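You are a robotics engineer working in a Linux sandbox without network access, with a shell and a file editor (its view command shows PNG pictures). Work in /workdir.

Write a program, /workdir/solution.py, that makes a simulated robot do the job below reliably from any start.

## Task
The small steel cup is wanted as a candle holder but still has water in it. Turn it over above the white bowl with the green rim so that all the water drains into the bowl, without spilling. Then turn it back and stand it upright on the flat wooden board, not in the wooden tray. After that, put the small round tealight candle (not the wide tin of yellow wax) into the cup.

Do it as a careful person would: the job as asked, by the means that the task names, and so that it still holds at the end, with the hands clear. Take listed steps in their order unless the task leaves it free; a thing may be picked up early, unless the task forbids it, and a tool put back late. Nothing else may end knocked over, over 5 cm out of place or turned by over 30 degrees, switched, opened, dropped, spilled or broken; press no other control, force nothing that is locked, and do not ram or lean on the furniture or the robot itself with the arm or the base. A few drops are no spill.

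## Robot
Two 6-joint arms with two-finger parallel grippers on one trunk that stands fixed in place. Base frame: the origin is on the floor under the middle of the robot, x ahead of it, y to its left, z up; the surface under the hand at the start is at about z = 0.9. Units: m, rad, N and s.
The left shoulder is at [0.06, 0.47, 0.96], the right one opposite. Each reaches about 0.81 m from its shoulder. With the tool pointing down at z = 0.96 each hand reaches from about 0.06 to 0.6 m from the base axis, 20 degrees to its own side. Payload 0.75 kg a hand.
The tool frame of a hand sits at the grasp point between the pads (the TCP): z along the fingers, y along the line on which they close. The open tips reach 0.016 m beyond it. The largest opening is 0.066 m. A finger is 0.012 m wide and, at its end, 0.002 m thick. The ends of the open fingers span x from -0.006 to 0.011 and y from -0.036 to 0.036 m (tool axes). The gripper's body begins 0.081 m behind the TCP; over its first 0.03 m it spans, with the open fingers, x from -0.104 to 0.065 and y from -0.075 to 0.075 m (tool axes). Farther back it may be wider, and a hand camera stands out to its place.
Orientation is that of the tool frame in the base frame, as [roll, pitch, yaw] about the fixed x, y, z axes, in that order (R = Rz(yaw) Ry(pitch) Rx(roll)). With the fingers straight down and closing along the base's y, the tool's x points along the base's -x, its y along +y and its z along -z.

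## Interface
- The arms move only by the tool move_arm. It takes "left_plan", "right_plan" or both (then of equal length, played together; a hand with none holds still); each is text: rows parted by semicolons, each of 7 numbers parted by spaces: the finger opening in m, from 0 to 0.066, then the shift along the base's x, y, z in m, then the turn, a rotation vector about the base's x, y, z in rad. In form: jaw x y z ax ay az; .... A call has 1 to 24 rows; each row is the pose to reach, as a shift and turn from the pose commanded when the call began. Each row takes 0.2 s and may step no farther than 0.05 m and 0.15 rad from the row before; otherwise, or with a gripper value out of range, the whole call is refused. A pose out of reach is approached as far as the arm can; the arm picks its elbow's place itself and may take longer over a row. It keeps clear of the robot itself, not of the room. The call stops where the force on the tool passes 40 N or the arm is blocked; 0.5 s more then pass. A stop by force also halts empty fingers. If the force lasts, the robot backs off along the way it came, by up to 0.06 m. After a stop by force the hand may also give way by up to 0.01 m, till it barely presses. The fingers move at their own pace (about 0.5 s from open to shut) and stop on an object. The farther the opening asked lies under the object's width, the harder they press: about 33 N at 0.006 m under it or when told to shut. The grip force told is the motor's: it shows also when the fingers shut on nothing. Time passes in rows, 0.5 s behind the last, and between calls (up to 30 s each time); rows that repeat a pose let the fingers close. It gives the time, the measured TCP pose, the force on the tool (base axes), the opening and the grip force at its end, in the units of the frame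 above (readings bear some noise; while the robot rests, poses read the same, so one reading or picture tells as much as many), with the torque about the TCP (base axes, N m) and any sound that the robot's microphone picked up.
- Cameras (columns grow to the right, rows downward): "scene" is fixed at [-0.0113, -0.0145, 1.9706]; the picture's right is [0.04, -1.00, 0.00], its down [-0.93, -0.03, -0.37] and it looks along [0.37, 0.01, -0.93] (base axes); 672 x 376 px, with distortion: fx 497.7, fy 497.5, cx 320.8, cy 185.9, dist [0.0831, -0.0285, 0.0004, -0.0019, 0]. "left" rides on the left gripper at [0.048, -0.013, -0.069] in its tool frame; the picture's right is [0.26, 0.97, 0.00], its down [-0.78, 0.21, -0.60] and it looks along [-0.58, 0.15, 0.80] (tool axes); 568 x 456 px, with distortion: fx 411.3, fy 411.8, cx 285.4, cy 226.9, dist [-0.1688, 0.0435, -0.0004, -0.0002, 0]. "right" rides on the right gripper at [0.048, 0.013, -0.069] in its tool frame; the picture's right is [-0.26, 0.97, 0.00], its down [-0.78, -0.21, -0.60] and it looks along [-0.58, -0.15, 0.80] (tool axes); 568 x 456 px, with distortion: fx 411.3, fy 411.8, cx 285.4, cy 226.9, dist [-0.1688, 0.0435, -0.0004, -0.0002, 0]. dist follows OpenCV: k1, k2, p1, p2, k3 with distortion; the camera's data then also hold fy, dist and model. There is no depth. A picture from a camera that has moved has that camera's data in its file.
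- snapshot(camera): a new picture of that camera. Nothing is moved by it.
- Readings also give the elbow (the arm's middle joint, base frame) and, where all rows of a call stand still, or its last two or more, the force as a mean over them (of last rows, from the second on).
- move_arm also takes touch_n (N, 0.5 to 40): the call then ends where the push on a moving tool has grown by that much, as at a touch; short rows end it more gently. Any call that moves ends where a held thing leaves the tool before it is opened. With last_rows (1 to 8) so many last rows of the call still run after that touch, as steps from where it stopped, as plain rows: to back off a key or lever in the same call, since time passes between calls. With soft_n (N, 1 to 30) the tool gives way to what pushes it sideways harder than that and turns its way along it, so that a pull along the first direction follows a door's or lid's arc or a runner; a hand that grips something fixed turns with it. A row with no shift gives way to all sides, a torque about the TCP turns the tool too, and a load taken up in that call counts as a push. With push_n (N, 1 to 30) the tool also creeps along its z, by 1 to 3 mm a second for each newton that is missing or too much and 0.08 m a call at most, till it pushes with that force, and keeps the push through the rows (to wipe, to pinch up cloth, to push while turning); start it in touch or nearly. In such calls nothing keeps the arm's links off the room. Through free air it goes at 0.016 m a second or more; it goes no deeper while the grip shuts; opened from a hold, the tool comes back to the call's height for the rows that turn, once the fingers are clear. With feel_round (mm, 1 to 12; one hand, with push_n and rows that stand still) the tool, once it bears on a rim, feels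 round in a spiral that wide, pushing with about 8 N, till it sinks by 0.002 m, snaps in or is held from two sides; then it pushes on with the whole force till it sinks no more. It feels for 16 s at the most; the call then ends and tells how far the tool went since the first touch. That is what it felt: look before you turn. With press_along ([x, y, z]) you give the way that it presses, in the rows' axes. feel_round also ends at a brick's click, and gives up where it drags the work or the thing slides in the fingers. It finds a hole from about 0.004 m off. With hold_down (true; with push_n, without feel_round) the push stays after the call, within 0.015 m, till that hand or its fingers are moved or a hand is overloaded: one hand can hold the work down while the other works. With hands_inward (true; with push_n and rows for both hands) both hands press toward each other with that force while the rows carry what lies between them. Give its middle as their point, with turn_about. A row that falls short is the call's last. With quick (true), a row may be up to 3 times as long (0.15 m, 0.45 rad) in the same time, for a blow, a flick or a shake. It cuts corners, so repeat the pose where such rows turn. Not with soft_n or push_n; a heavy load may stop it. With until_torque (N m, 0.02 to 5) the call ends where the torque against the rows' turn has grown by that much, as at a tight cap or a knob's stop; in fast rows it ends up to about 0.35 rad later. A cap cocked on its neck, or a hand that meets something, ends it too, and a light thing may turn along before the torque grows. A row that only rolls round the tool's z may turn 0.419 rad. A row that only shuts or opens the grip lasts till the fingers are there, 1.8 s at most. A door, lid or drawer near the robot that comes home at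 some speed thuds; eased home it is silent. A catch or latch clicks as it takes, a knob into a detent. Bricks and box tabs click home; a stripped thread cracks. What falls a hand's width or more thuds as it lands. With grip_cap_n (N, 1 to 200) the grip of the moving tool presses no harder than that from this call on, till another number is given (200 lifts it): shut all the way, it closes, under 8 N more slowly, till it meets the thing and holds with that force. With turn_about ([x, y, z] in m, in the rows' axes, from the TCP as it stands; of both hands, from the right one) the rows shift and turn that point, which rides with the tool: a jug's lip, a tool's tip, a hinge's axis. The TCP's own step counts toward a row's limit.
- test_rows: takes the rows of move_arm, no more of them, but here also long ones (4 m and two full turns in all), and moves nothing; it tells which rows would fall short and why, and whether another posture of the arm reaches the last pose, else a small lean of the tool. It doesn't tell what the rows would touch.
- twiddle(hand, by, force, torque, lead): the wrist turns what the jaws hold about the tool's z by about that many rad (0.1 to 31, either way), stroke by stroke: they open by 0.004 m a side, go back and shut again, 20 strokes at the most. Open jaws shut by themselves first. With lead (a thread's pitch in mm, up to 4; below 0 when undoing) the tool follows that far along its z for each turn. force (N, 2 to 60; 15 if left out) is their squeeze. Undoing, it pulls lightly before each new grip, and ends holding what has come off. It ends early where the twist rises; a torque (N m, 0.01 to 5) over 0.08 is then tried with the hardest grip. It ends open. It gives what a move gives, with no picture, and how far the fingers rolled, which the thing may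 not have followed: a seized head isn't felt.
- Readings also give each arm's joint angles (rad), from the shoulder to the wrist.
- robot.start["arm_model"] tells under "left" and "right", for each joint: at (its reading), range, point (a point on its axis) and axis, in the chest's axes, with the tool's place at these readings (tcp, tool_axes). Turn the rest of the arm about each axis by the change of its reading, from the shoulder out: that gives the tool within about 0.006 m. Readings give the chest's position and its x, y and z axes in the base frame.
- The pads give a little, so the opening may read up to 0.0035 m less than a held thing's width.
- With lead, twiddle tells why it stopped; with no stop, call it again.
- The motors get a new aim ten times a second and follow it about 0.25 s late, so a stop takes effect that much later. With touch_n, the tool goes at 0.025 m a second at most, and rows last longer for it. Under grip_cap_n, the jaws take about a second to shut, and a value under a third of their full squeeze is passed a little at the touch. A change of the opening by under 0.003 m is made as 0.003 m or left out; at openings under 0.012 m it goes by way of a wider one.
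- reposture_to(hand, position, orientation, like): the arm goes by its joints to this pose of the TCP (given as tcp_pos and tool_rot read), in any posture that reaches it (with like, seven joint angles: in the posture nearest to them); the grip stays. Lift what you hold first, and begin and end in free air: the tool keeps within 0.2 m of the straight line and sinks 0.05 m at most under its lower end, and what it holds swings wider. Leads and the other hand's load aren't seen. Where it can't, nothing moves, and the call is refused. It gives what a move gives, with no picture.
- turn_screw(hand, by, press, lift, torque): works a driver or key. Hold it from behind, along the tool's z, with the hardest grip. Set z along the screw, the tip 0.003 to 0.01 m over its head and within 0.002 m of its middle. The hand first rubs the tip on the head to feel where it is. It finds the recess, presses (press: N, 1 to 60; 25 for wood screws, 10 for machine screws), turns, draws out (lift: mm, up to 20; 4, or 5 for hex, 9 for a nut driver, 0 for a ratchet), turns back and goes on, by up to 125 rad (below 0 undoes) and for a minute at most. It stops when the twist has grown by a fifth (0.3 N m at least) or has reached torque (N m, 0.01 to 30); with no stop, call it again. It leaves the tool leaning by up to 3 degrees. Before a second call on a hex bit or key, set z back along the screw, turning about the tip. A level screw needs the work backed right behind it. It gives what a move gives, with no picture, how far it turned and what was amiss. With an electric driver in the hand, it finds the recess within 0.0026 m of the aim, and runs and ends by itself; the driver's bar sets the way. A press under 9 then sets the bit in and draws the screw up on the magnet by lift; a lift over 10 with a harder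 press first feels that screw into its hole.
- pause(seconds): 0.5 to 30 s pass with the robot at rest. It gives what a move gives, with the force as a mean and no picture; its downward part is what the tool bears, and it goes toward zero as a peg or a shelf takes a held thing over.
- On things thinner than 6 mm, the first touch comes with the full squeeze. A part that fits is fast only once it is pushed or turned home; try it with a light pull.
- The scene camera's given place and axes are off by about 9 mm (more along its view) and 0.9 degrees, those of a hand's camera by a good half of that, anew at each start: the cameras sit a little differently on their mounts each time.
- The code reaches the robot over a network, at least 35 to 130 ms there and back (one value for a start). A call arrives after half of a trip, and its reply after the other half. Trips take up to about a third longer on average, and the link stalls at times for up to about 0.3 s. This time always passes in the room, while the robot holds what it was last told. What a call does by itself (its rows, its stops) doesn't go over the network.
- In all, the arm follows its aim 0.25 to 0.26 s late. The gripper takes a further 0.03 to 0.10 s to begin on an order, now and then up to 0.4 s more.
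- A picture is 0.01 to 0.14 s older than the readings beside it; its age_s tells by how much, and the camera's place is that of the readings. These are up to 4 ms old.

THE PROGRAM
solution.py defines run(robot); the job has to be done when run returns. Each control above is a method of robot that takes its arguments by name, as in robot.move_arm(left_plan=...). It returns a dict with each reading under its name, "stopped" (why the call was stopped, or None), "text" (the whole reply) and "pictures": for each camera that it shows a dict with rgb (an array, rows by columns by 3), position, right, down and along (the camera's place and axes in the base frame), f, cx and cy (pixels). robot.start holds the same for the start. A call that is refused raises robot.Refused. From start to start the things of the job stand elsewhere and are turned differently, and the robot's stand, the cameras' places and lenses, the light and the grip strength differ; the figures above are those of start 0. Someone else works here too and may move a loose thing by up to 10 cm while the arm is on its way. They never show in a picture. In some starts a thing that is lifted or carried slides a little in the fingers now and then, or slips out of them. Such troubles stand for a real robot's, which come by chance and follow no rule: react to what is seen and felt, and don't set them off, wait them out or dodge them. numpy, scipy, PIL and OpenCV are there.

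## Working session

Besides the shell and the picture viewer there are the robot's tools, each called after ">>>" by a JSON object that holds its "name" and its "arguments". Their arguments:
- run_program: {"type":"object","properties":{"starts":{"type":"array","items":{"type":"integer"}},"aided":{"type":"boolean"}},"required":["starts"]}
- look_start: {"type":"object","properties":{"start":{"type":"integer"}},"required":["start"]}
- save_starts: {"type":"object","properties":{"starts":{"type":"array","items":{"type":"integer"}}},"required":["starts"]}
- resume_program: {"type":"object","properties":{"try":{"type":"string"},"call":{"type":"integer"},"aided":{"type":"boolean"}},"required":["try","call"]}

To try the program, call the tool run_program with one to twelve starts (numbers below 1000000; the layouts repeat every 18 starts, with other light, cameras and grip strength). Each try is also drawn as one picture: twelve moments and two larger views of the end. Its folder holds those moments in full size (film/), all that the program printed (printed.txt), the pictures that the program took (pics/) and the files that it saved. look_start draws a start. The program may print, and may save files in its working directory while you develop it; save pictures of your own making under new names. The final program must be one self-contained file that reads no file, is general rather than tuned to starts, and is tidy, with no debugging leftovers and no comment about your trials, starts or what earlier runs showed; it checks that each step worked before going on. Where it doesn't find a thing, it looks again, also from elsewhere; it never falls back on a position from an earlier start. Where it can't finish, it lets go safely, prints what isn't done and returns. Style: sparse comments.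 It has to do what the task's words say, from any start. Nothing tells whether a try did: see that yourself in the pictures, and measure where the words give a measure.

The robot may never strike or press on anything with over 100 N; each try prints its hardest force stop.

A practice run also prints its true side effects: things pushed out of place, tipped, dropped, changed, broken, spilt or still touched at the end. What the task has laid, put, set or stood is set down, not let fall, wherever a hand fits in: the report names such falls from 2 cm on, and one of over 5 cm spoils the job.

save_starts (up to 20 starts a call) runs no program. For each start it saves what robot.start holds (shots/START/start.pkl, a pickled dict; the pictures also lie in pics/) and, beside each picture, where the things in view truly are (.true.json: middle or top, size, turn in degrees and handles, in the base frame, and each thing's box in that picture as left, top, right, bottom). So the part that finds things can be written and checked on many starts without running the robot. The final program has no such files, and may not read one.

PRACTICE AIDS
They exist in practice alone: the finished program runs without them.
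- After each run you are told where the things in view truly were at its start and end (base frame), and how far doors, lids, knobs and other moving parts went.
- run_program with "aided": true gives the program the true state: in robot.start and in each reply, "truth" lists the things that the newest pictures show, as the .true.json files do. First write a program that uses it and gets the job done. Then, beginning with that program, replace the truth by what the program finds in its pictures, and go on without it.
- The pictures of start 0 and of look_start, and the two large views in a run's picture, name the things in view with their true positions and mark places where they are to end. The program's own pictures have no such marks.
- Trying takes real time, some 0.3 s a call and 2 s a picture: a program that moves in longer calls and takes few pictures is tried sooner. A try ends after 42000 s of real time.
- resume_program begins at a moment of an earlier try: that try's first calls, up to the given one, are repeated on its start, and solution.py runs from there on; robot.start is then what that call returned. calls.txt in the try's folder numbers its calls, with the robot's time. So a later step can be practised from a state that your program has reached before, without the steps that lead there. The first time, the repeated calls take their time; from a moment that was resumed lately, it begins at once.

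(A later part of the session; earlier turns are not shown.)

```bash
cd /workdir/dev; cat parts/g_arm.py parts/h_plan.py
```

```text
# ---------------------------------------------------------------- moving an arm

CARRY = 1.04
BRISK, GENTLE, SLOW = 0.2, 0.11, 0.045
BALL = np.r_[ring(8), [UP, -UP]]


class Arm:
    """Moves by joint paths, aiming each joint past its goal by what friction holds back."""

    def __init__(self, robot, side):
        self.robot, self.side = robot, side
        self.linkage = Linkage(robot.start["arm_model"][side], robot.start["chest position"])
        self.read(robot.start)
        self.aim = self.joints.copy()
        self.learnt = np.zeros((2, 6))
        self.mount = np.zeros(3)
        self.jaw = OPEN
        self.held = None

    def read(self, reply):
        self.position = np.array(reply[self.side + "_tcp_pos"], float)
        self.axes = Rotation.from_euler("xyz", reply[self.side + "_tool_rot"]).as_matrix()
        self.width = float(reply[self.side + "_grip_width"])
        self.joints = self.linkage.joints(self.position, self.axes)

    def friction(self, joints):
        """Reading minus aim of each joint while it rises and while it falls."""
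        lever = apart(self.linkage.links(joints)[1], self.linkage.shoulder)
        return np.array([[-0.003, -0.072 * lever, 0.003, -0.004, -0.010, -0.005],
                         [0.003, 0.008, 0.021, 0.004, 0.005, 0.005]])

    def send(self, aims, **options):
        poses = [self.linkage.links(self.aim)[2:] + (self.aim,)]
        for aim in aims:
            (before, was, last), (position, axes) = poses[-1], self.linkage.links(aim)[2:]
            parts = int(max(np.linalg.norm(position - before) / 0.047, np.linalg.norm(rotvec(axes @ was.T)) / 0.14)) + 1
            for step in np.linspace(last, aim, parts + 1)[1:]:
                poses.append(self.linkage.links(step)[2:] + (step,))
        for first in range(0, len(poses) - 1, 24):
            (origin, base, _), *part = poses[first:first + 25]
            rows = [np.r_[self.jaw, position - origin, rotvec(axes @ base.T)] for position, axes, _ in part]
            plan = "; ".join(" ".join(f"{value:.5f}" for value in row) for row in rows)
            reply = self.robot.move_arm(**{self.side + "_plan": plan}, **options)
            self.read(reply)
            self.aim = part[-1][2]
            if reply["stopped"]:
                self.aim = self.joints - self.friction(self.joints).mean(0)
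                raise Trouble(f"the {self.side} arm stopped: {reply['stopped']}")

    def follow(self, path, learn=True):
        at, lag = self.joints, self.joints - self.aim
        sense = np.zeros(6)
        aims = []
        for joints in path:
            moved = np.abs(joints - at) > 0.0015
            sense = np.where(moved, np.sign(joints - at), sense)
            at = np.where(moved, joints, at)
            rising, falling = self.friction(joints) + self.learnt
            lag = np.where(sense > 0, rising, np.where(sense < 0, falling, lag))
            aims.append(joints - lag)
        self.send(aims)
        if learn:
            found = np.clip(self.joints - self.aim - self.friction(self.joints), -0.025, 0.025)
            self.learnt = np.where([sense > 0, sense < 0], found, self.learnt)

    def line(self, start, end, speed):
        shift, spin = end[0] - start[0], rotvec(end[1] @ start[1].T)
        seconds = 1.5 * max(np.linalg.norm(shift) / speed, np.linalg.norm(spin) / min(5 * speed, 0.65))
        poses = [(start[0] + share * shift, turn(spin, share) @ start[1]) for share in eased(int(seconds / 0.2) + 2)]
        return [self.linkage.joints(self.linkage.within_reach(*pose), pose[1]) for pose in poses]

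    def move(self, *poses, speed=BRISK, within=None):
        """Goes straight from pose to pose, and corrects until it is `within` that distance of the last."""
        path = []
        for start, end in zip(((self.position, self.axes),) + poses, poses):
            leg = self.line(start, end, speed)
            if path and len(path) + len(leg) > 22:
                self.follow(path)
                path = []
            path += leg
        self.follow(path)
        goal = self.linkage.links(path[-1])[2]
        for _ in range(3):
            if within is None or np.linalg.norm(self.position - goal) < within:
                break
            self.follow(path[-1:])
        if np.linalg.norm(self.position - goal) > 0.03:
            raise Trouble(f"the {self.side} arm is held back")

    def travel(self, position, axes, speed=BRISK, within=None):
        """Goes to a pose, above everything low on the table."""
        poses = [(position, axes)]
        if apart(position, self.position) > 0.03:
            if position[2] < CARRY - 0.012:
                poses.insert(0, (np.r_[position[:2], CARRY], axes))
            if self.position[2] < CARRY - 0.012:
                poses.insert(0, (np.r_[self.position[:2], CARRY], self.axes))
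        self.move(*poses, speed=speed, within=within)

    def lower(self, depth):
        """Sinks in small steps until the hand stays behind its aim; tells whether it does."""
        start, axes = self.position, self.axes
        for drop in np.arange(0.005, depth + 0.005, 0.005):
            self.follow([self.linkage.joints(start - UP * (drop - back), axes) for back in (0.0025, 0)], learn=False)
            if self.position[2] > start[2] - drop + 0.0045:
                return True
        return False

    def grip(self, opening, force=200):
        self.jaw = opening
        self.send([self.aim], grip_cap_n=force)

    def empty(self):
        return self.jaw > 0 or self.width < 0.008

    def park(self, speed):
        """Rests above its own side of the table; tells whether it had to move."""
        home = self.linkage.shoulder + [0.24, 0, 0.2], tool_axes(0, np.pi / 2)
        if np.linalg.norm(self.position - home[0]) < 0.03:
            return False
        self.travel(*home, speed=speed)
        return True

    def points(self, position, axes, opening, held=None):
        """The hand, what it holds and the forearm's underside at a pose."""
        elbow, wrist = self.linkage.links(self.linkage.joints(position, axes))[:2]
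        hand = np.concatenate(hand_parts(opening) + ((held.points(),) if held else ()))
        return np.r_[position + hand @ axes.T, np.linspace(wrist, elbow, 8) - 0.04 * UP]

    def hide_from(self, view):
        elbow, wrist = self.linkage.links(self.joints)[:2]
        for part in hand_parts(self.width) + ((self.held.points(),) if self.held else ()):
            view.hide(((self.position + part @ self.axes.T)[:, None] + 0.015 * BALL).reshape(-1, 3))
        for a, b in ((self.linkage.shoulder, elbow), (elbow, wrist)):
            view.hide(np.r_[a + 0.06 * BALL, b + 0.06 * BALL])

    def picture(self):
        return View(self.robot.snapshot(camera=self.side)["pictures"][self.side])

    def calibrate(self):
        view = self.picture()
        view.position, view.axes = (view.position - self.position) @ self.axes, self.axes.T @ view.axes
        offset, share = fit_mount(view, self.width)
        if share > 0.5:
            self.mount = offset
        return share > 0.5

    def view(self):
        view = self.picture()
        view.position = view.position + self.axes @ self.mount
        for side in (-1, 1):
            view.hide(self.position + finger(self.width, side) @ self.axes.T)
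        return view

    def look(self, thing, guess, search, axis=UP, **spread):
        """A sighting of the thing near the guess, or None."""
        view = self.view()
        if self.held and self.held.thing is not thing:
            view.hide(self.position + (self.held.points()[:, None] + 0.0015 * BALL).reshape(-1, 3) @ self.axes.T)
        seen = fit_round(view, thing, guess, search, axis, **spread)
        return seen if seen.support > 0.7 and seen.shown > 0.14 else None


# ---------------------------------------------------------------- planning

# The point of the tool that is brought onto a thing's axis, and how far under the thing's top.
GRIPS = {CUP: (np.array([0.003, 0, 0.002]), 0.020), TEALIGHT: (np.array([0.0045, 0, 0.016]), 0.006)}
SLEWS = np.radians([0, 15, -15, 30, -30, 45, -45, 60, -60])
POUR_TILTS = np.radians(np.arange(0, 161, 10))

Choice = namedtuple("Choice", "cost value")
NO_CHOICE = Choice(np.inf, None)


def cheapest(choices):
    return min(choices, key=lambda choice: choice.cost, default=NO_CHOICE)


def planned_hold(thing, pitch):
    stance = tool_axes(0, pitch)
    pad, depth = GRIPS[thing]
    return Held(thing, pad + depth * UP @ stance, UP @ stance)


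def approach(thing, top, axes, up=UP):
    """TCP positions for a far look, a near look, just before the grasp and at the grasp."""
    pad, depth = GRIPS[thing]
    grasp = top - depth * up - axes @ pad
    if thing is CUP:
        return top + axes @ [0.015, 0, -0.08], top + axes @ [0.012, 0, -0.04], grasp - 0.024 * ahead_of(axes), grasp
    return top + axes @ [0.02, 0, -0.085], top + axes @ [0, 0, -0.045], grasp + 0.014 * up, grasp


def best_heading(arm, room, held, top):
    """The heading from which the hand best takes or leaves a thing at this top."""
    choices = []
    for slew in SLEWS:
        heading = arm.linkage.heading(top) + slew
        position, axes = held.pose(top, heading)
        stops = approach(held.thing, top, axes)[1:3] + (position,)
        cost = max(arm.linkage.strain(stop, axes) for stop in stops) + 0.5 * slew ** 2
        if cost < cheapest(choices).cost:
            points = np.concatenate([arm.points(stop, axes, OPEN) for stop in stops[1:]])
            choices.append(Choice(cost + 4 * room.crowding(points, held.thing), heading))
    return cheapest(choices)


def pour_poses(arm, room, held, side, slew, drift):
    """Tool poses that tip the cup toward `side` of the fingers, its lip low over the bowl, or None.

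    The first is for looking at the bowl. Tipping swings the tool round; all but the share `drift` of that is undone to keep the wrist within reach."""
    bowl = room.tops[BOWL]
    toward = turn(UP, side)[:, 0]
    lip = held.top + CUP.radius * toward @ held.stance
    poses = []
    for tilt in POUR_TILTS:
        tipped = turn(np.cross(UP, toward), tilt) @ held.stance
        heading = turn(UP, arm.linkage.heading(bowl) + slew - (1 - drift) * np.arctan2(tipped[1, 2], tipped[0, 2]))
        axes = heading @ tipped
        position = bowl + 0.03 * UP - 0.01 * heading @ toward - axes @ lip
        position += UP * max(0.022 - room.headroom(arm.points(position, axes, 2 * CUP.radius, held), 0.02, CUP), 0)
        if arm.linkage.strain(position, axes) == np.inf:
            return None
        poses.append((position, axes))
    heights = np.array([position[2] for position, _ in poses])
    heights = np.maximum(heights, ndimage.gaussian_filter1d(heights, 1, mode="nearest"))
    upright = poses[0][1]
    aside = np.r_[bowl[:2], CARRY] - 0.075 * ahead_of(upright) - 0.085 * np.sign(side) * upright[:, 1]
    return [(aside, upright)] + [(np.r_[position[:2], height], axes) for (position, axes), height in zip(poses, heights)]


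def best_pour(arm, room, held):
    choices = []
    for sense, side, slew, drift in product((1, -1), np.radians([45, 58, 70]), np.radians([0, 14, 28]), (0.2, 0.45, 0.7)):
        poses = pour_poses(arm, room, held, -sense * side, sense * slew, drift)
        if poses is None:
            continue
        jump = np.abs(np.diff([arm.linkage.joints(*pose) for pose in poses[1:]], axis=0)).max()
        fall = np.mean([position[2] for position, _ in poses[6:11]]) - room.tops[BOWL][2] - 0.06
        cost = max(arm.linkage.strain(*pose) for pose in poses) + 4 * max(jump - 0.25, 0) + 30 * fall
        cost += 2 * (side - 0.9) ** 2 - 0.3 * drift
        if jump < 0.6 and cost < cheapest(choices).cost:
            points = np.concatenate([arm.points(*pose, 2 * CUP.radius) for pose in poses[::2]])
            choices.append(Choice(cost + 4 * room.crowding(points, CUP), poses))
    return cheapest(choices)


def best_spot(arm, room, held, spots, costs):
    """The top position and heading for setting the held thing down on one of the spots."""
    best = NO_CHOICE
    for index in np.argsort(costs):
        if costs[index] >= best.cost:
            break
        top = spots[index] + held.thing.height * UP
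        way = best_heading(arm, room, held, top)
        best = cheapest([best, Choice(costs[index] + way.cost, (top, way.value))])
    return best


def distances(spots, point):
    return np.linalg.norm((spots - point)[:, :2], axis=1)


def board_spot(arm, room, held, filler):
    """A place well inside the board's edges that the arm `filler` reaches from above."""
    grid = np.array([[x, y, 0] for x in np.linspace(-0.07, 0.07, 11) for y in np.linspace(-0.028, 0.028, 5)])
    spots = room.board.top + grid @ turn(UP, room.board.yaw).T
    beyond = np.maximum(distances(spots, filler.linkage.shoulder) - 0.49, 0)
    return best_spot(arm, room, held, spots, 60 * beyond + 1.2 * ((grid[:, :2] / [0.07, 0.035]) ** 2).sum(1))


def relay_spot(arm, room, held, other):
    """A bare place on the table where the other arm can take the thing over."""
    spots = np.array([[x, y, TABLE] for x in np.arange(0.2, 0.53, 0.015) for y in np.arange(-0.24, 0.25, 0.015)])
    space = room.lookup(room.bare, spots) - held.thing.radius
    for thing, top in room.tops.items():
        if thing is not held.thing:
            space = np.minimum(space, distances(spots, top) - thing.radius - held.thing.radius)
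    space = np.minimum(space, -board_margin(room.board, spots) - held.thing.radius)
    easy = 0.58 if held.thing is CUP else 0.51
    beyond = np.maximum(distances(spots, other.linkage.shoulder) - easy, 0)
    good = (space > 0.012) & (beyond < 0.07) & (distances(spots, arm.linkage.shoulder) < easy + 0.12)
    costs = 25 * beyond + 3 * np.maximum(1 - space / 0.045, 0) ** 2
    return best_spot(arm, room, held, spots[good], costs[good])


def best_insertion(arm, room, held):
    """The heading for bringing the tealight into the cup; a leaning hand gets in less deep."""
    way = best_heading(arm, room, held, room.tops[CUP] + 0.025 * UP)
    return Choice(way.cost + 2 * abs(held.pitch - np.pi / 2), way.value)
```

```bash
cd /workdir/dev; cat parts/i_job.py; cat devlog.py
```

```text
# ---------------------------------------------------------------- the job

PITCHES = {CUP: np.radians([45, 50, 55, 60, 68]), TEALIGHT: np.radians([90, 80, 72])}
GRIP_FORCE = {CUP: 200, TEALIGHT: 12}
RELAY_COST = 2.5


class Job:
    def __init__(self, robot):
        self.robot = robot
        self.arms = [Arm(robot, "left"), Arm(robot, "right")]
        self.room = Room()
        self.shift = np.zeros(3)  # from where the scene camera shows things to where the hands find them
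        self.full = True

    def other(self, arm):
        return self.arms[arm is self.arms[0]]

    def holder(self, thing):
        return next((arm for arm in self.arms if arm.held and arm.held.thing is thing), None)

    def pace(self, arm):
        return GENTLE if self.full and arm.held else BRISK

    # Looking

    def scene(self):
        view = View(self.robot.snapshot(camera="scene")["pictures"]["scene"])
        view.position = view.position + self.shift
        for arm in self.arms:
            arm.hide_from(view)
        return view

    def views(self):
        """The scene camera's view, the same with the hands out of the way, then views from the free hands."""
        yield self.scene()
        if any([arm.park(self.pace(arm)) for arm in self.arms]):
            yield self.scene()
        for arm in self.arms:
            for heading in () if arm.held else (0.9, 0.45, 1.3, 0.0):
                axes = tool_axes(-np.sign(arm.linkage.shoulder[1]) * heading, np.pi / 2)
                arm.move((arm.linkage.shoulder + 0.3 * ahead_of(axes) + 0.2 * UP, axes))
                yield arm.view()
            arm.park(self.pace(arm))

    def notice(self, view, thing):
        """Notes where the thing, or the board, shows in the view; tells whether it does."""
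        room = self.room
        if thing is Board:
            board = find_board(view) or find_board(view, slack=3)
            room.board = board or room.board
            return board is not None
        for top in find_round(view, thing):
            if any(apart(top, at) < other.radius for other, at in room.tops.items() if other.radius > thing.radius):
                continue
            sight = (view.position - top) / (view.position[2] - top[2])
            raised = top + BOARD_HEIGHT * sight
            room.tops[thing] = raised if room.board and board_margin(room.board, raised) > 0 else top
            return True
        return False

    def survey(self, *wanted):
        missing = list(wanted)
        for view in self.views():
            missing = [thing for thing in missing if not self.notice(view, thing)]
            if not missing:
                return
        raise Trouble("can't find the " + " or the ".join(getattr(thing, "name", "board") for thing in missing))

    def register(self, thing, top):
        """Shifts what the scene camera showed so that this thing lies where a hand has seen it."""
        by = np.r_[(top - self.room.tops[thing])[:2], 0]
        self.shift = self.shift + by
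        self.room.shift(by)

    def check_hold(self, arm):
        """Measures how the thing lies in the fingers."""
        held = arm.held
        if arm.empty():
            arm.held = None
            raise Trouble(f"the {held.thing.name} is not in the fingers")
        seen = arm.look(held.thing, arm.position + arm.axes @ held.top, 0.012, arm.axes @ held.axis, lean=0.15)
        if seen and abs((seen.top - arm.position) @ arm.axes[:, 1]) < 0.006:
            axis = seen.axis @ arm.axes
            turned = axis @ held.axis < np.cos(0.07)
            arm.held = Held(held.thing, (seen.top - arm.position) @ arm.axes, axis if turned else held.axis)

    # Taking and leaving

    def pick(self, arm, thing, stance, heading):
        top, up = self.room.tops[thing], UP
        level = axes = turn(UP, heading) @ stance
        arm.grip(OPEN)
        arm.travel(approach(thing, top, axes)[0], axes)
        search = 0.04
        for stop in (1, 1, 1, 1, None):
            seen = arm.look(thing, top, search, up)
            if seen is None:
                raise Trouble(f"the {thing.name} is not where it was seen")
            settled = search < 0.04 and np.linalg.norm(seen.top - top) < 0.007
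            top, up, search = seen.top, unit(up + seen.axis), 0.02
            axes = swing(UP, up) @ level
            if settled:
                break
            if stop is None:
                raise Trouble(f"the {thing.name} can't be made out")
            arm.move((approach(thing, top, axes, up)[1], axes), speed=GENTLE, within=0.004)
        arm.move((approach(thing, top, axes, up)[2], axes), speed=SLOW, within=0.002)
        seen = arm.look(thing, top, 0.012, up)
        if seen is None or np.linalg.norm(seen.top - top) > 0.012:
            arm.move((approach(thing, top, axes, up)[1], axes), speed=SLOW)
            raise Trouble(f"the {thing.name} is not before the fingers")
        top = seen.top
        before, grasp = approach(thing, top, axes, up)[2:]
        if abs((before - arm.position) @ axes[:, 1]) > 0.0015:
            arm.move((before, axes), speed=SLOW, within=0.0015)
        arm.move((grasp, axes), speed=SLOW, within=0.002)
        arm.grip(0, GRIP_FORCE[thing])
        arm.held = Held(thing, (top - arm.position) @ arm.axes, up @ arm.axes)
        del self.room.tops[thing]
        arm.move((arm.position + 0.025 * UP, axes), speed=SLOW)
        self.check_hold(arm)

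    def set_down(self, arm, top, heading):
        arm.travel(*arm.held.pose(np.r_[top[:2], CARRY + 0.015], heading), speed=self.pace(arm))
        self.check_hold(arm)
        held = arm.held
        arm.move(held.pose(top + 0.012 * UP, heading), speed=GENTLE * 0.7, within=0.004)
        if not arm.lower(0.05):
            raise Trouble(f"nothing bears the {held.thing.name}")
        top, axes = arm.position + arm.axes @ held.top, arm.axes
        arm.grip(OPEN)
        arm.held = None
        _, near, before, _ = approach(held.thing, top, axes)
        arm.move((before + 0.004 * UP, axes), (near + 0.01 * UP, axes), speed=GENTLE * 0.7)
        seen = arm.look(held.thing, top, 0.02)
        if seen is None or seen.axis[2] < np.cos(0.2):
            raise Trouble(f"the {held.thing.name} does not stand upright")
        self.room.tops[held.thing] = seen.top

    def bring(self, thing, use, later=lambda arm, held: 0):
        """Gets the thing into a hand for which the planner `use` finds a way, if need be by way of the table."""
        room = self.room
        holds = [planned_hold(thing, pitch) for pitch in PITCHES[thing]]
        costs = {arm: [use(arm, room, held).cost for held in holds] for arm in self.arms}

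        def relay(arm, held):
            spot = relay_spot(arm, room, held, self.other(arm))
            return Choice(RELAY_COST + spot.cost + min(costs[self.other(arm)]), spot.value)

        for _ in range(3):
            if self.holder(thing) is None:
                choices = []
                for arm in self.arms:
                    for held, cost in zip(holds, costs[arm]):
                        way = best_heading(arm, room, held, room.tops[thing])
                        if way.cost < cheapest(choices).cost:
                            cost = min(cost + later(arm, held), relay(arm, held).cost)
                            choices.append(Choice(way.cost + cost, (arm, thing, held.stance, way.value)))
                if cheapest(choices).cost == np.inf:
                    raise Trouble(f"no hand can get the {thing.name} to its place")
                self.other(cheapest(choices).value[0]).park(BRISK)
                self.pick(*cheapest(choices).value)
            arm = self.holder(thing)
            direct, indirect = use(arm, room, arm.held), relay(arm, arm.held)
            if direct.cost < indirect.cost + 1:
                return arm, direct.value
            if indirect.cost == np.inf:
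                break
            self.set_down(arm, *indirect.value)
        raise Trouble(f"no way for the {thing.name} was found")

    # The steps

    def prepare(self):
        for arm in self.arms:
            arm.park(BRISK)
            arm.calibrate()
        self.survey(Board, BOWL, CUP, TEALIGHT)
        self.room.chart(self.scene())

    def board_spot(self, arm, room, held):
        filler = min(self.arms, key=lambda arm: apart(arm.linkage.shoulder, room.board.top))
        return board_spot(arm, room, held, filler)

    def empty_cup(self):
        room = self.room
        self.survey(BOWL, *([] if self.holder(CUP) else [CUP]))
        arm, poses = self.bring(CUP, best_pour, lambda arm, held: min(self.board_spot(arm, room, held).cost, RELAY_COST))
        arm.travel(*poses[0], speed=GENTLE)
        self.check_hold(arm)
        for search in (0.04, 0.025):
            seen = arm.look(BOWL, room.tops[BOWL], search, height=0.012)
            if seen is None:
                raise Trouble("the bowl is not where it was seen")
            self.register(BOWL, arm.position + swing(seen.axis, UP) @ (seen.top - arm.position))
            poses = best_pour(arm, room, arm.held).value
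            if poses is None:
                raise Trouble("the bowl is out of reach")
            arm.move(poses[1], speed=GENTLE, within=0.005)
        path = CubicSpline(POUR_TILTS, [arm.linkage.joints(*pose) for pose in poses[1:]])
        for start, end, rows in ((0, 55, 18), (55, 105, 22), (105, 160, 14)):
            arm.follow(path(np.radians(start + (end - start) * eased(rows))))
            _dev(self, arm, end) #DEV
        self.robot.pause(seconds=2)
        arm.follow(path(np.radians(160 - 160 * eased(24))))
        self.check_hold(arm)
        self.full = False

    def stand_cup(self):
        room = self.room
        self.survey(Board, *([] if self.holder(CUP) else [CUP]))
        arm, spot = self.bring(CUP, self.board_spot)
        self.set_down(arm, *spot)
        arm.park(BRISK)
        self.survey(Board, CUP)
        if board_margin(room.board, room.tops[CUP]) < CUP.radius:
            raise Trouble("the cup is not well on the board")

    def insert_tealight(self):
        room = self.room
        self.survey(CUP, *([] if self.holder(TEALIGHT) else [TEALIGHT]))
        arm, heading = self.bring(TEALIGHT, best_insertion)
        rim = room.tops[CUP]
        position, axes = arm.held.pose(rim + 0.055 * UP, heading)
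        arm.travel(position - 0.055 * ahead_of(axes), axes)
        self.check_hold(arm)
        held = arm.held
        seen = arm.look(CUP, rim, 0.035)
        if seen is None:
            raise Trouble("the cup is not where it was seen")
        for height in (0.04, 0.025):
            rim = seen.top
            arm.move(held.pose(rim + height * UP, heading), speed=GENTLE, within=0.002)
            seen = arm.look(CUP, rim, 0.012, height=0.004)
            if seen is None or apart(seen.top, rim) > 0.012:
                raise Trouble("the cup is not under the tealight")
        rim = seen.top
        arm.move(held.pose(rim + 0.018 * UP, heading), speed=SLOW, within=0.0015)
        arm.move(held.pose(rim - 0.006 * UP, heading), speed=SLOW, within=0.002)
        arm.grip(2 * TEALIGHT.radius + 0.004, GRIP_FORCE[TEALIGHT])
        arm.held = None
        arm.grip(TEALIGHT.radius)
        arm.move((arm.position + 0.05 * UP, axes), speed=SLOW)
        arm.grip(OPEN)
        arm.move((approach(CUP, rim, axes)[1] - 0.015 * axes[:, 0], axes), speed=GENTLE)
        arm.look(CUP, rim, 0.02)
        arm.look(TEALIGHT, rim - 0.032 * UP, 0.015)
        arm.park(BRISK)
        self.scene()

    def recover(self):
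        for arm in self.arms:
            if arm.empty():
                arm.held = None
            arm.park(self.pace(arm))
            if arm.held is None:
                arm.grip(OPEN)


def run(robot):
    job = Job(robot)
    for step in (job.prepare, job.empty_cup, job.stand_cup, job.insert_tealight):
        for _ in range(3):
            try:
                step()
                break
            except Trouble as trouble:
                print(trouble)
                job.recover()
        else:
            print("not done", step.__name__)
            return


# ======== development logging
import pickle as _pk, time as _tm
_L = {"n": 0, "fits": [], "f": open("log.txt", "w"), "clock": 0, "truth": None, "scenes": []}
np.set_printoptions(precision=1, suppress=True, linewidth=200)
def _log(*a):
    print(f"[{_L['n']} {_L['clock']:.0f}s]", *a, file=_L["f"], flush=True)
class _Proxy:
    def __init__(s, r): s.r = r; s.start = r.start; s.Refused = r.Refused
    def __getattr__(s, k):
        def call(**kw):
            o = getattr(s.r, k)(**kw); _L["n"] += 1; _L["clock"] = o.get("clock", _L["clock"])
            if o.get("truth"): _L["truth"] = o["truth"]
            if o.get("stopped"): _log("STOPPED", o["stopped"], o["text"][:300])
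            if "heard" in o.get("text", "") and k != "snapshot": _log("HEARD", o["text"][o["text"].index("heard"):][:80])
            if k == "snapshot" and kw["camera"] == "scene": _L["scenes"].append((_L["n"], o["pictures"]["scene"], o.get("truth")))
            return o
        return call
def _truth(name):
    for t in _L["truth"] or []:
        if name in t["name"] and "centre" in t: return f"true {t['centre']} tilt {t.get('tilt')}"
    return ""
_fit = fit_round
def fit_round(view, thing, guess, search, axis=UP, **kw):
    s = _fit(view, thing, guess, search, axis, **kw)
    _log("fit", thing.name, (s.top * 1000).round(), "off", (s.top - guess) * 1000, "axis", np.degrees(s.axis[:2]), f"sup {s.support:.2f} shown {s.shown:.2f}", _truth(thing.name))
    _L["fits"].append(dict(n=_L["n"], view=dict(vars(view)), thing=thing.name, guess=guess, search=search, axis=axis, kw=kw, seen=tuple(s)))
    return s
def _wrap(cls, name, show):
    old = getattr(cls, name)
    def new(self, *a, **k):
        try:
            r = old(self, *a, **k)
        except Trouble as t:
            _log(name, "TROUBLE", t); raise
        m = show(self, r, *a, **k)
        if m: _log(name, m)
        return r
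    setattr(cls, name, new)
def _mv(s, r, *p, **k):
    e = (s.position - p[-1][0]) * 1000
    return f"{s.side[0]} to {(p[-1][0] * 1000).round()} err {e} rot {np.degrees(np.linalg.norm(rotvec(s.axes @ p[-1][1].T))):.1f} w {s.width * 1000:.1f}" + (f" within {k['within']}" if k.get("within") else "")
_wrap(Arm, "move", _mv)
_wrap(Arm, "lower", lambda s, r, *a: f"{r} z {s.position[2] * 1000:.1f} bottom {(s.position + s.axes @ s.held.top)[2] * 1000 - s.held.thing.height * 1000:.1f}")
_wrap(Arm, "grip", lambda s, r, *a: f"{a} w {s.width * 1000:.1f} at {s.position * 1000}")
_wrap(Arm, "calibrate", lambda s, r: f"{r} {s.mount * 1000}")
_wrap(Job, "check_hold", lambda s, r, arm: f"top {arm.held.top * 1000} pitch {np.degrees(arm.held.pitch):.0f} w {arm.width * 1000:.1f}")
_wrap(Job, "notice", lambda s, r, v, t: f"{getattr(t, 'name', 'board')} {r} {((s.room.board.top if t is Board else s.room.tops[t]) * 1000).round() if r else ''} {_truth(getattr(t, 'name', 'board'))}")
_wrap(Job, "register", lambda s, r, *a: f"{s.shift * 1000}")
_pick = Job.pick
def _p(s, arm, thing, stance, heading):
    _log("PICK", arm.side, thing.name, f"pitch {np.degrees(np.arcsin(-stance[2, 2])):.0f} slew {np.degrees(heading - arm.linkage.heading(s.room.tops[thing])):.0f}")
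    return _pick(s, arm, thing, stance, heading)
Job.pick = _p
def _dev(job, arm, tilt):
    if not _L["truth"]: return
    arm.picture(); h = arm.held; ax = arm.axes @ h.axis
    _log("POUR", tilt, "read centre", (arm.position + arm.axes @ h.top - 0.025 * ax) * 1000, f"tilt {np.degrees(np.arccos(ax[2])):.0f}", _truth("cup"), "bowl", job.room.tops[BOWL] * 1000, _truth("bowl"), "q", arm.joints * 57.3)
_run = run
def run(robot):
    try:
        _run(_Proxy(robot))
    finally:
        _log("END")
        _pk.dump(dict(fits=_L["fits"], scenes=_L["scenes"]), open("log.pkl", "wb"))
```

```bash
cd /workdir/runs; ls 008_start3 008_start3/film 008_start11 008_start11/film; cat 008_start11/log.txt; cat 008_start11/printed.txt
```

```text
008_start11:
calls.txt
film
film.png
log.pkl
log.txt
pics
printed.txt
solution.py

008_start11/film:
00_0s.png
01_6s.png
02_19s.png
03_35s.png
04_55s.png
05_64s.png
06_82s.png
07_89s.png
08_103s.png
09_118s.png
10_127s.png
11_137s.png

008_start3:
calls.txt
film
film.png
log.pkl
log.txt
pics
printed.txt
solution.py

008_start3/film:
00_0s.png
01_6s.png
02_21s.png
03_41s.png
04_52s.png
05_66s.png
06_82s.png
07_98s.png
08_110s.png
09_124s.png
10_138s.png
11_154s.png
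[1 3s] move l to [ 300.  470. 1160.] err [0.7 0.6 5.6] rot 1.4 w 66.0
[2 3s] calibrate True [-4.7  3.7  3.3]
[3 3s] calibrate True [ 1.3 -2.7  0.1]
[4 3s] notice board True [ 360. -108.  920.] true [0.348, -0.115, 0.91] tilt 0
[4 3s] notice bowl True [502. 180. 955.] true [0.491, 0.176, 0.928] tilt 0
[4 3s] notice cup True [378. 158. 950.] true [0.362, 0.153, 0.925] tilt 0
[4 3s] notice tealight True [322.  58. 915.] true [0.312, 0.052, 0.91] tilt 0
[6 3s] notice bowl True [502. 180. 955.] true [0.491, 0.176, 0.928] tilt 0
[6 3s] notice cup True [378. 158. 950.] true [0.362, 0.153, 0.925] tilt 0
[6 3s] PICK left cup pitch 50 slew 30
[7 9s] grip (0.066,) w 66.0 at [ 300.2  470.9 1164.9]
[8 13s] move l to [ 317.  174. 1002.] err [-4.7  4.4 -4. ] rot 0.6 w 66.0
[9 13s] fit cup [367. 166. 945.] off [-11.1   8.   -5.3] axis [ 1.4 -1.7] sup 0.84 shown 0.76 true [0.362, 0.153, 0.925] tilt 0
[11 16s] move l to [333. 174. 968.] err [ 1.2  0.7 -1.6] rot 0.4 w 66.0 within 0.004
[12 16s] fit cup [368. 165. 946.] off [ 1.3 -1.5  1.7] axis [ 1.4 -2.1] sup 0.86 shown 0.84 true [0.362, 0.153, 0.925] tilt 0
[16 20s] move l to [346. 171. 930.] err [1.2 1.7 1.1] rot 0.1 w 66.0 within 0.002
[17 20s] fit cup [369. 163. 945.] off [ 0.6 -1.3 -1.2] axis [ 0.3 -2.1] sup 0.83 shown 1.00 true [0.362, 0.153, 0.925] tilt 0
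[21 24s] move l to [346. 169. 929.] err [-0.2 -0.1  0.2] rot 0.4 w 66.0 within 0.0015
[23 26s] move l to [369. 163. 929.] err [-1.5 -1.2  0. ] rot 0.6 w 66.0 within 0.002
[24 28s] grip (0, 200) w 49.9 at [367.5 161.2 929.9]
[25 30s] move l to [368. 161. 955.] err [ 0.8 -0.4 -1.9] rot 0.3 w 49.9
[26 30s] fit cup [368. 160. 971.] off [-2.  -2.7  2.8] axis [ 0.  -1.2] sup 0.83 shown 0.49 true [0.362, 0.151, 0.95] tilt 1
[26 30s] check_hold top [-10.9  -0.6 -14.6] pitch 50 w 49.9
[27 35s] move l to [ 486.  292. 1040.] err [ 0.3 -1.  -1.2] rot 1.3 w 49.9
[28 35s] fit cup [ 487.  291. 1057.] off [ 2.1 -0.5 -0.1] axis [2.5 0.4] sup 0.92 shown 0.47 true [0.485, 0.289, 1.036] tilt 1
[28 35s] check_hold top [-12.4   0.1 -13.2] pitch 50 w 49.9
[29 35s] fit bowl [481. 185. 955.] off [-20.6   5.1  -0.4] axis [-0.1 -0.1] sup 0.95 shown 0.23 true [0.491, 0.176, 0.928] tilt 0
[29 35s] register [-20.7   4.9   0. ]
[30 38s] move l to [ 482.  225. 1010.] err [-4.2  1.1 -0.8] rot 1.5 w 49.9 within 0.005
[31 38s] fit bowl [488. 184. 952.] off [ 6.6 -0.8 -3. ] axis [ 1.6 -1. ] sup 0.96 shown 0.20 true [0.491, 0.176, 0.928] tilt 0
[31 38s] register [-12.6   3.1   0. ]
[32 40s] move l to [ 490.  223. 1010.] err [-0.4 -0.5 -0.7] rot 0.3 w 49.9 within 0.005
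[34 44s] POUR 55 read centre [ 509.9  223.  1013.2] tilt 54 true [0.506, 0.214, 1.017] tilt 53 bowl [489.4 183.1 955. ] true [0.491, 0.176, 0.928] tilt 0 q [-42.5  64.4  79.   44.5  56.5   9.5]
[36 49s] POUR 105 read centre [ 502.   202.1 1050.7] tilt 105 true [0.496, 0.191, 1.052] tilt 103 bowl [489.4 183.1 955. ] true [0.491, 0.176, 0.928] tilt 0 q [-54.3  54.   80.   86.6  79.4   8.3]
[38 52s] POUR 160 read centre [ 481.8  167.8 1167.5] tilt 160 true [0.475, 0.157, 1.168] tilt 159 bowl [489.4 183.1 955. ] true [0.491, 0.176, 0.928] tilt 0 q [-53.1  50.6  81.8 129.6  97.   33.9]
[42 63s] fit cup [ 493.  228. 1024.] off [ 0.  -0.2 -0.3] axis [ 1.8 -0.3] sup 0.89 shown 0.49 true [0.49, 0.224, 1.004] tilt 2
[42 63s] check_hold top [-12.3  -0.  -12.9] pitch 50 w 49.7
[43 63s] notice board True [ 348. -106.  920.] true [0.348, -0.115, 0.91] tilt 0
[44 70s] move l to [ 347. -105. 1037.] err [  0.9   4.5 -12.4] rot 1.6 w 49.7
[45 70s] fit cup [ 349. -101. 1043.] off [-0.6  1.2  0.4] axis [ 0.5 -0.1] sup 0.90 shown 0.47 true [0.343, -0.108, 1.023] tilt 1
[45 70s] check_hold top [-11.5   0.  -14.1] pitch 50 w 49.7
[47 73s] move l to [ 348. -106.  964.] err [-2.8 -1.3  1.8] rot 0.3 w 49.7 within 0.004
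[52 78s] lower True z 947.3 bottom 915.5
[53 79s] grip (0.066,) w 65.5 at [ 346.4 -109.3  947.6]
[54 82s] move l to [331. -77. 998.] err [ 1.8 -1.9  3. ] rot 0.5 w 65.5
[55 82s] fit cup [ 345. -110.  965.] off [-0.7 -1.7 -0.8] axis [ 1.4 -1.9] sup 0.90 shown 0.71 true [0.34, -0.118, 0.945] tilt 0
[57 89s] move l to [ 300.  470. 1160.] err [-0.3  6.1  7.3] rot 1.9 w 65.5
[58 89s] notice board True [ 348. -105.  920.] true [0.348, -0.115, 0.91] tilt 0
[58 89s] notice cup True [ 341. -110.  970.] true [0.34, -0.118, 0.945] tilt 0
[59 89s] notice cup True [ 341. -110.  970.] true [0.34, -0.118, 0.945] tilt 0
[59 89s] notice tealight True [310.  60. 915.] true [0.312, 0.052, 0.91] tilt 0
[59 89s] PICK right tealight pitch 72 slew 0
[60 93s] grip (0.066,) w 66.0 at [ 299.8 -470.8 1158.5]
[62 98s] move r to [291.  19. 990.] err [1.3 1.4 0.3] rot 0.8 w 66.0
[63 98s] fit tealight [318.  44. 917.] off [  7.6 -16.1   1.9] axis [0.2 2.6] sup 0.84 shown 1.00 true [0.312, 0.052, 0.91] tilt 0
[64 100s] move r to [312.  32. 960.] err [-2.1  1.   0.2] rot 0.3 w 66.0 within 0.004
[65 100s] fit tealight [317.  45. 919.] off [-0.7  1.3  1.8] axis [0.5 4. ] sup 0.79 shown 1.00 true [0.312, 0.052, 0.91] tilt 0
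[66 102s] move r to [317.  46. 943.] err [ 1.7 -0.6 -0.5] rot 0.3 w 66.0 within 0.002
[67 102s] fit tealight [317.  45. 920.] off [-0.3  0.1  1. ] axis [-0.4  2.5] sup 0.73 shown 1.00 true [0.312, 0.052, 0.91] tilt 0
[68 103s] move r to [316.  46. 944.] err [0.8 0.1 0.9] rot 0.2 w 66.0 within 0.0015
[69 104s] move r to [316.  45. 930.] err [-1.  -0.2 -1.2] rot 0.4 w 66.0 within 0.002
[70 107s] grip (0, 12) w 37.0 at [313.9  44.5 925.4]
[71 109s] move r to [314.  44. 950.] err [-1.1 -0.7  1.4] rot 0.2 w 37.0
[72 109s] fit tealight [315.  44. 945.] off [-0.8 -0.2 -1.2] axis [-3.7 -7.1] sup 0.66 shown 0.81 true [0.31, 0.052, 0.937] tilt 1
[72 109s] check_hold top [-0.3 -2.   5.9] pitch 73 w 37.0
[73 113s] move r to [ 305. -154. 1031.] err [ 3.  -1.   1.9] rot 0.5 w 37.0
[74 113s] fit tealight [ 309. -155. 1028.] off [-1.2 -0.5  1.4] axis [1.4 0.2] sup 0.76 shown 0.74 true [0.306, -0.146, 1.019] tilt 2
[74 113s] check_hold top [ 0.3 -1.4  4.2] pitch 73 w 37.0
[75 113s] fit cup [ 349. -130.  924.] off [  7.6 -19.6 -45.7] axis [-4.2 -5.7] sup 0.64 shown 0.75 true [0.34, -0.118, 0.945] tilt 0
[76 114s] grip (0.066,) w 65.5 at [ 300.2  477.4 1169.2]
[77 118s] move r to [ 300. -470. 1160.] err [1.3 1.4 4.4] rot 0.7 w 36.7
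[78 118s] notice cup True [ 341. -110.  970.] true [0.34, -0.118, 0.945] tilt 0
[79 122s] move r to [ 306. -153. 1029.] err [ 0.2 -0.6 -1.3] rot 0.4 w 36.5
[80 122s] fit tealight [ 306. -155. 1022.] off [-1.2 -1.4 -1.9] axis [1.6 0.9] sup 0.73 shown 0.74 true [0.303, -0.146, 1.011] tilt 5
[80 122s] check_hold top [ 2.7 -1.2  5.5] pitch 73 w 36.5
[81 122s] fit cup [ 337. -133.  946.] off [ -4.2 -23.3 -24.2] axis [-2.  -3.5] sup 0.60 shown 0.70 true [0.34, -0.118, 0.945] tilt 0
[82 123s] grip (0.066,) w 65.5 at [ 300.3  477.5 1169.1]
[83 127s] move r to [ 300. -470. 1160.] err [ 0.8 -0.1  3.4] rot 0.3 w 36.4
[84 127s] notice cup True [ 341. -110.  970.] true [0.34, -0.118, 0.945] tilt 0
[85 131s] move r to [ 307. -152. 1031.] err [-3.4 -4.5 -5.2] rot 0.7 w 36.4
[86 131s] fit tealight [ 305. -156. 1013.] off [ 1.5  2.2 -6.3] axis [-0.1  0.3] sup 0.70 shown 0.81 true [0.301, -0.148, 1.004] tilt 6
[86 131s] check_hold top [ 1.9 -1.  12.3] pitch 73 w 36.4
[87 131s] fit cup [ 335. -134.  943.] off [ -6.7 -23.7 -26.6] axis [-0.1 -5.8] sup 0.58 shown 0.62 true [0.34, -0.118, 0.945] tilt 0
[88 132s] grip (0.066,) w 65.5 at [ 300.4  477.5 1169.2]
[89 137s] move r to [ 300. -470. 1160.] err [ 3.  -0.4  2.5] rot 1.0 w 36.4
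[89 137s] END
the cup is not where it was seen
the cup is not where it was seen
the cup is not where it was seen
not done insert_tealight
```

```bash
cd /workdir/runs; cut -c1-200 008_start11/calls.txt | head -60; nproc
```

```text
1 2.8 s move_arm
2 2.8 s snapshot
3 3.1 s snapshot
4 3.2 s snapshot
5 5.9 s snapshot
6 6.0 s snapshot
7 9.2 s move_arm
8 13.1 s move_arm
9 13.2 s snapshot
10 14.8 s move_arm
11 15.6 s move_arm
12 15.7 s snapshot
13 18.1 s move_arm
14 18.8 s move_arm
15 19.6 s move_arm
16 20.3 s move_arm
17 20.4 s snapshot
18 21.6 s move_arm
19 22.3 s move_arm
20 23.1 s move_arm
21 23.8 s move_arm
22 25.6 s move_arm
23 26.3 s move_arm
24 27.8 s move_arm
25 29.6 s move_arm
26 29.7 s snapshot
27 35.2 s move_arm
28 35.2 s snapshot
29 35.6 s snapshot
30 38.0 s move_arm
31 38.0 s snapshot
32 39.6 s move_arm
33 43.8 s move_arm
34 43.8 s snapshot
35 48.8 s move_arm
36 48.8 s snapshot
37 52.2 s move_arm
38 52.2 s snapshot
39 54.8 s pause
40 60.1 s move_arm
41 63.1 s move_arm
42 63.1 s snapshot
43 63.5 s snapshot
44 69.8 s move_arm
45 69.8 s snapshot
46 72.1 s move_arm
47 72.9 s move_arm
48 73.8 s move_arm
49 74.8 s move_arm
50 75.7 s move_arm
51 76.7 s move_arm
52 77.6 s move_arm
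53 79.4 s move_arm
54 82.0 s move_arm
55 82.0 s snapshot
56 83.5 s move_arm
57 88.7 s move_arm
58 88.7 s snapshot
59 91.4 s snapshot
60 92.6 s move_arm
2
```

View /workdir/runs/008_start11/film.png

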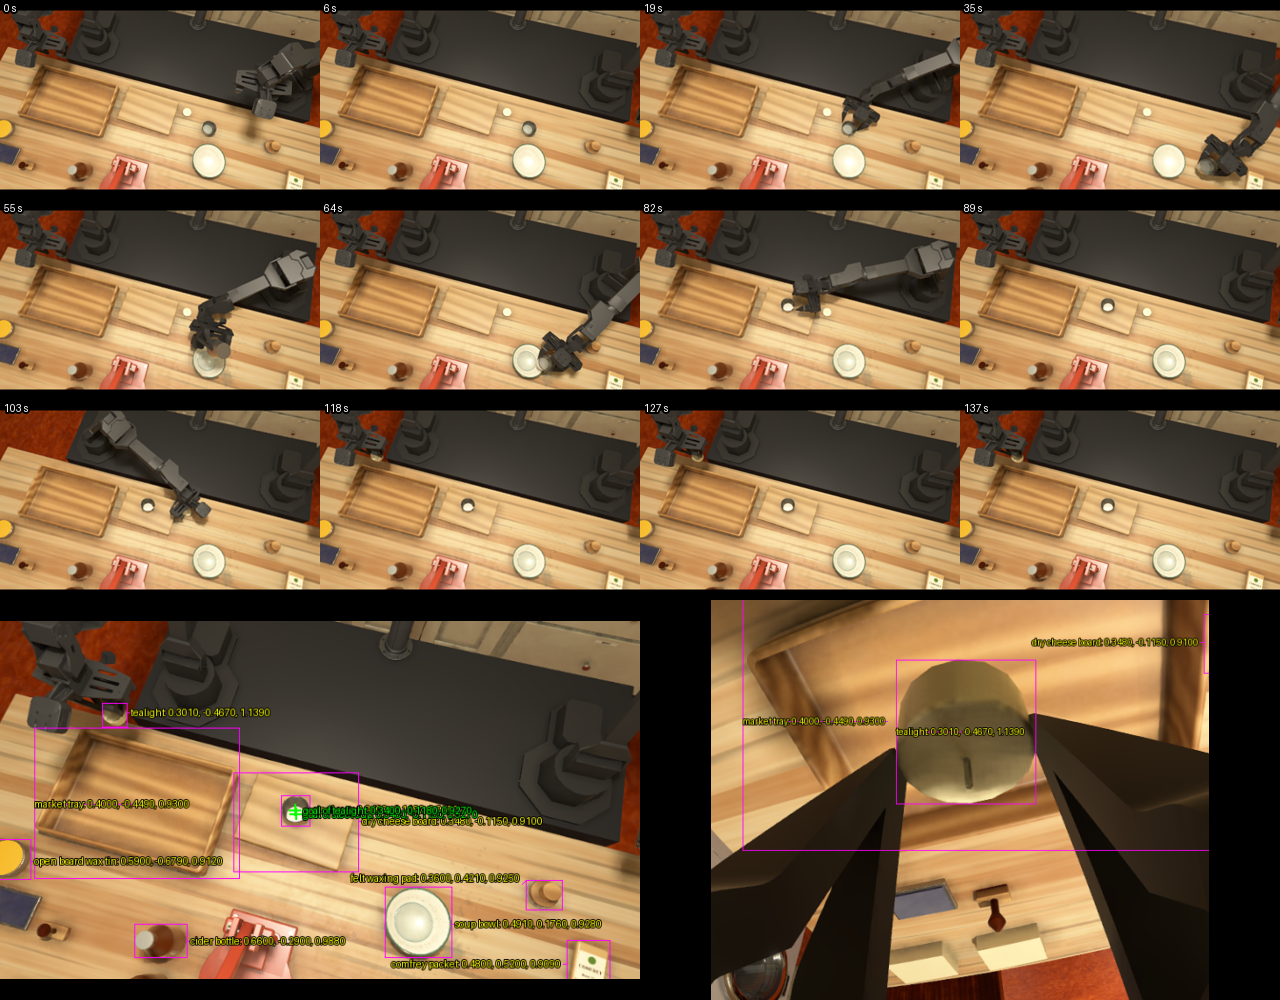

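View /workdir/runs/008_start3/film.png

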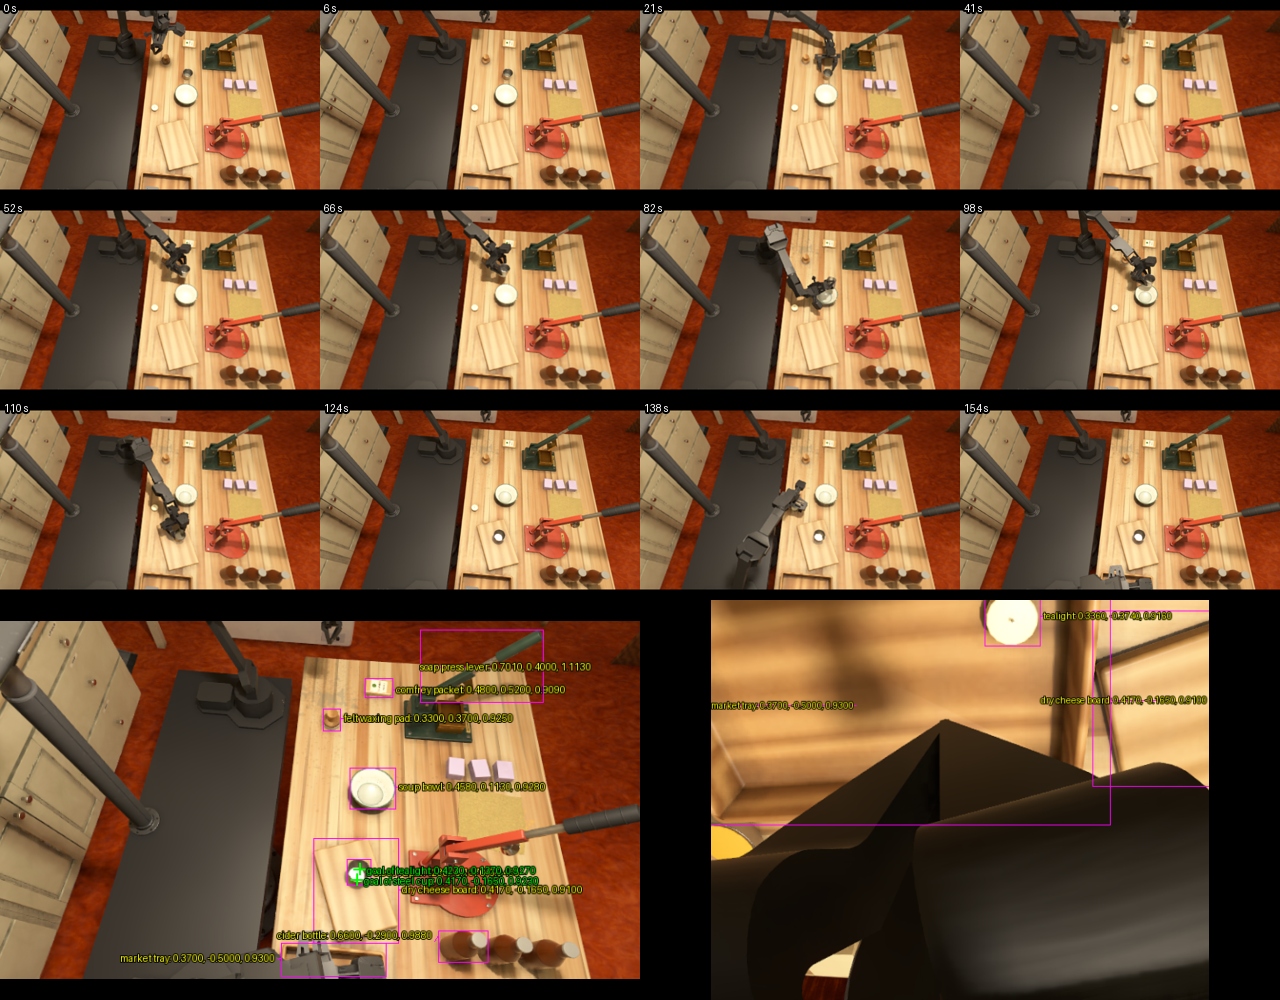

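```bash
cd /workdir/runs; ls 008_start11/pics | head -80; cat ../dev/mont.py; cat ../dev/fits.py
```

```text
000_left.json
000_left.png
000_right.json
000_right.png
000_scene.json
000_scene.png
002_left.json
002_left.png
003_right.json
003_right.png
004_scene.json
004_scene.png
005_scene.json
005_scene.png
006_scene.json
006_scene.png
010_left.json
010_left.png
013_left.json
013_left.png
019_left.json
019_left.png
029_left.json
029_left.png
032_left.json
032_left.png
033_left.json
033_left.png
035_left.json
035_left.png
039_left.json
039_left.png
042_left.json
042_left.png
044_left.json
044_left.png
050_left.json
050_left.png
051_scene.json
051_scene.png
054_left.json
054_left.png
066_left.json
066_left.png
070_scene.json
070_scene.png
071_scene.json
071_scene.png
076_right.json
076_right.png
078_right.json
078_right.png
080_right.json
080_right.png
087_right.json
087_right.png
089_right.json
089_right.png
090_right.json
090_right.png
094_scene.json
094_scene.png
096_right.json
096_right.png
097_right.json
097_right.png
101_scene.json
101_scene.png
103_right.json
103_right.png
104_right.json
104_right.png
import sys,cv2,numpy as np,os
out=sys.argv[1]; cols=int(sys.argv[2]); sc=float(sys.argv[3]); fs=sys.argv[4:]
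ims=[]
for f in fs:
    im=cv2.imread(f); im=cv2.resize(im,None,fx=sc,fy=sc,interpolation=cv2.INTER_AREA if sc<1 else cv2.INTER_CUBIC)
    cv2.putText(im,os.path.basename(f)[:-4],(4,14),0,0.45,(0,255,255),1); ims.append(im)
H=max(i.shape[0] for i in ims);W=max(i.shape[1] for i in ims)
ims=[cv2.copyMakeBorder(i,0,H-i.shape[0],0,W-i.shape[1],0) for i in ims]
while len(ims)%cols: ims.append(np.zeros_like(ims[0]))
cv2.imwrite(out,np.vstack([np.hstack(ims[i:i+cols]) for i in range(0,len(ims),cols)]))
import sys,pickle,cv2,numpy as np,sol as S
def view(d):
    v=S.View.__new__(S.View);v.__dict__.update(d);return v
TH={t.name:t for t in(S.CUP,S.BOWL,S.TEALIGHT)}
def draw(e,seen=None,sc=0.6,tag=''):
    v=view(e['view']);im=v.rgb[:,:,::-1].copy();top,ax,sup,sh=(seen or e['seen'])[:4]
    cs,_=cv2.findContours(v.free,cv2.RETR_LIST,cv2.CHAIN_APPROX_SIMPLE);cv2.drawContours(im,cs,-1,(255,0,255),1)
    F=S.swing(S.UP,ax);P,_=S.outline_model(TH[e['thing']],(v.position-top)@F)
    for u in v.project(top+P@F.T):cv2.circle(im,(int(round(u[0])),int(round(u[1]))),2,(0,255,0),-1)
    im=cv2.resize(im,(int(568*sc),int(456*sc)),interpolation=cv2.INTER_AREA);cv2.putText(im,f"{tag}{e['n']} {e['thing']} {sup:.2f} {sh:.2f}",(4,im.shape[0]-6),0,0.5,(0,255,255),1);return im
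def grid(ims,cols,out='/tmp/m0.png'):
    ims=ims+[ims[0]*0]*(-len(ims)%cols);cv2.imwrite(out,np.vstack([np.hstack(ims[i:i+cols]) for i in range(0,len(ims),cols)]))
if __name__=='__main__':
    F=pickle.load(open(sys.argv[1]+'/log.pkl','rb'))['fits'];a,b=(int(x) for x in sys.argv[2:4]) if len(sys.argv)>2 else (0,999)
    grid([draw(e) for e in F if a<=e['n']<=b],5)
```

```bash
cd /workdir/runs/008_start11/pics; python3 ../../../dev/mont.py /tmp/m1.png 3 0.9 032_left.png 035_left.png 039_left.png 042_left.png 044_left.png 050_left.png; python3 - <<'E'
import cv2,numpy as np
a=cv2.imread('004_scene.png');b=cv2.imread('070_scene.png')
d=np.clip(np.abs(a.astype(int)-b)*6,0,255).astype(np.uint8)
o=np.hstack([x[60:300,120:420] for x in (a,b,d)])
cv2.imwrite('/tmp/m2.png',cv2.resize(o,None,fx=2,fy=2,interpolation=cv2.INTER_CUBIC))
E
```

```text
(no output)
```

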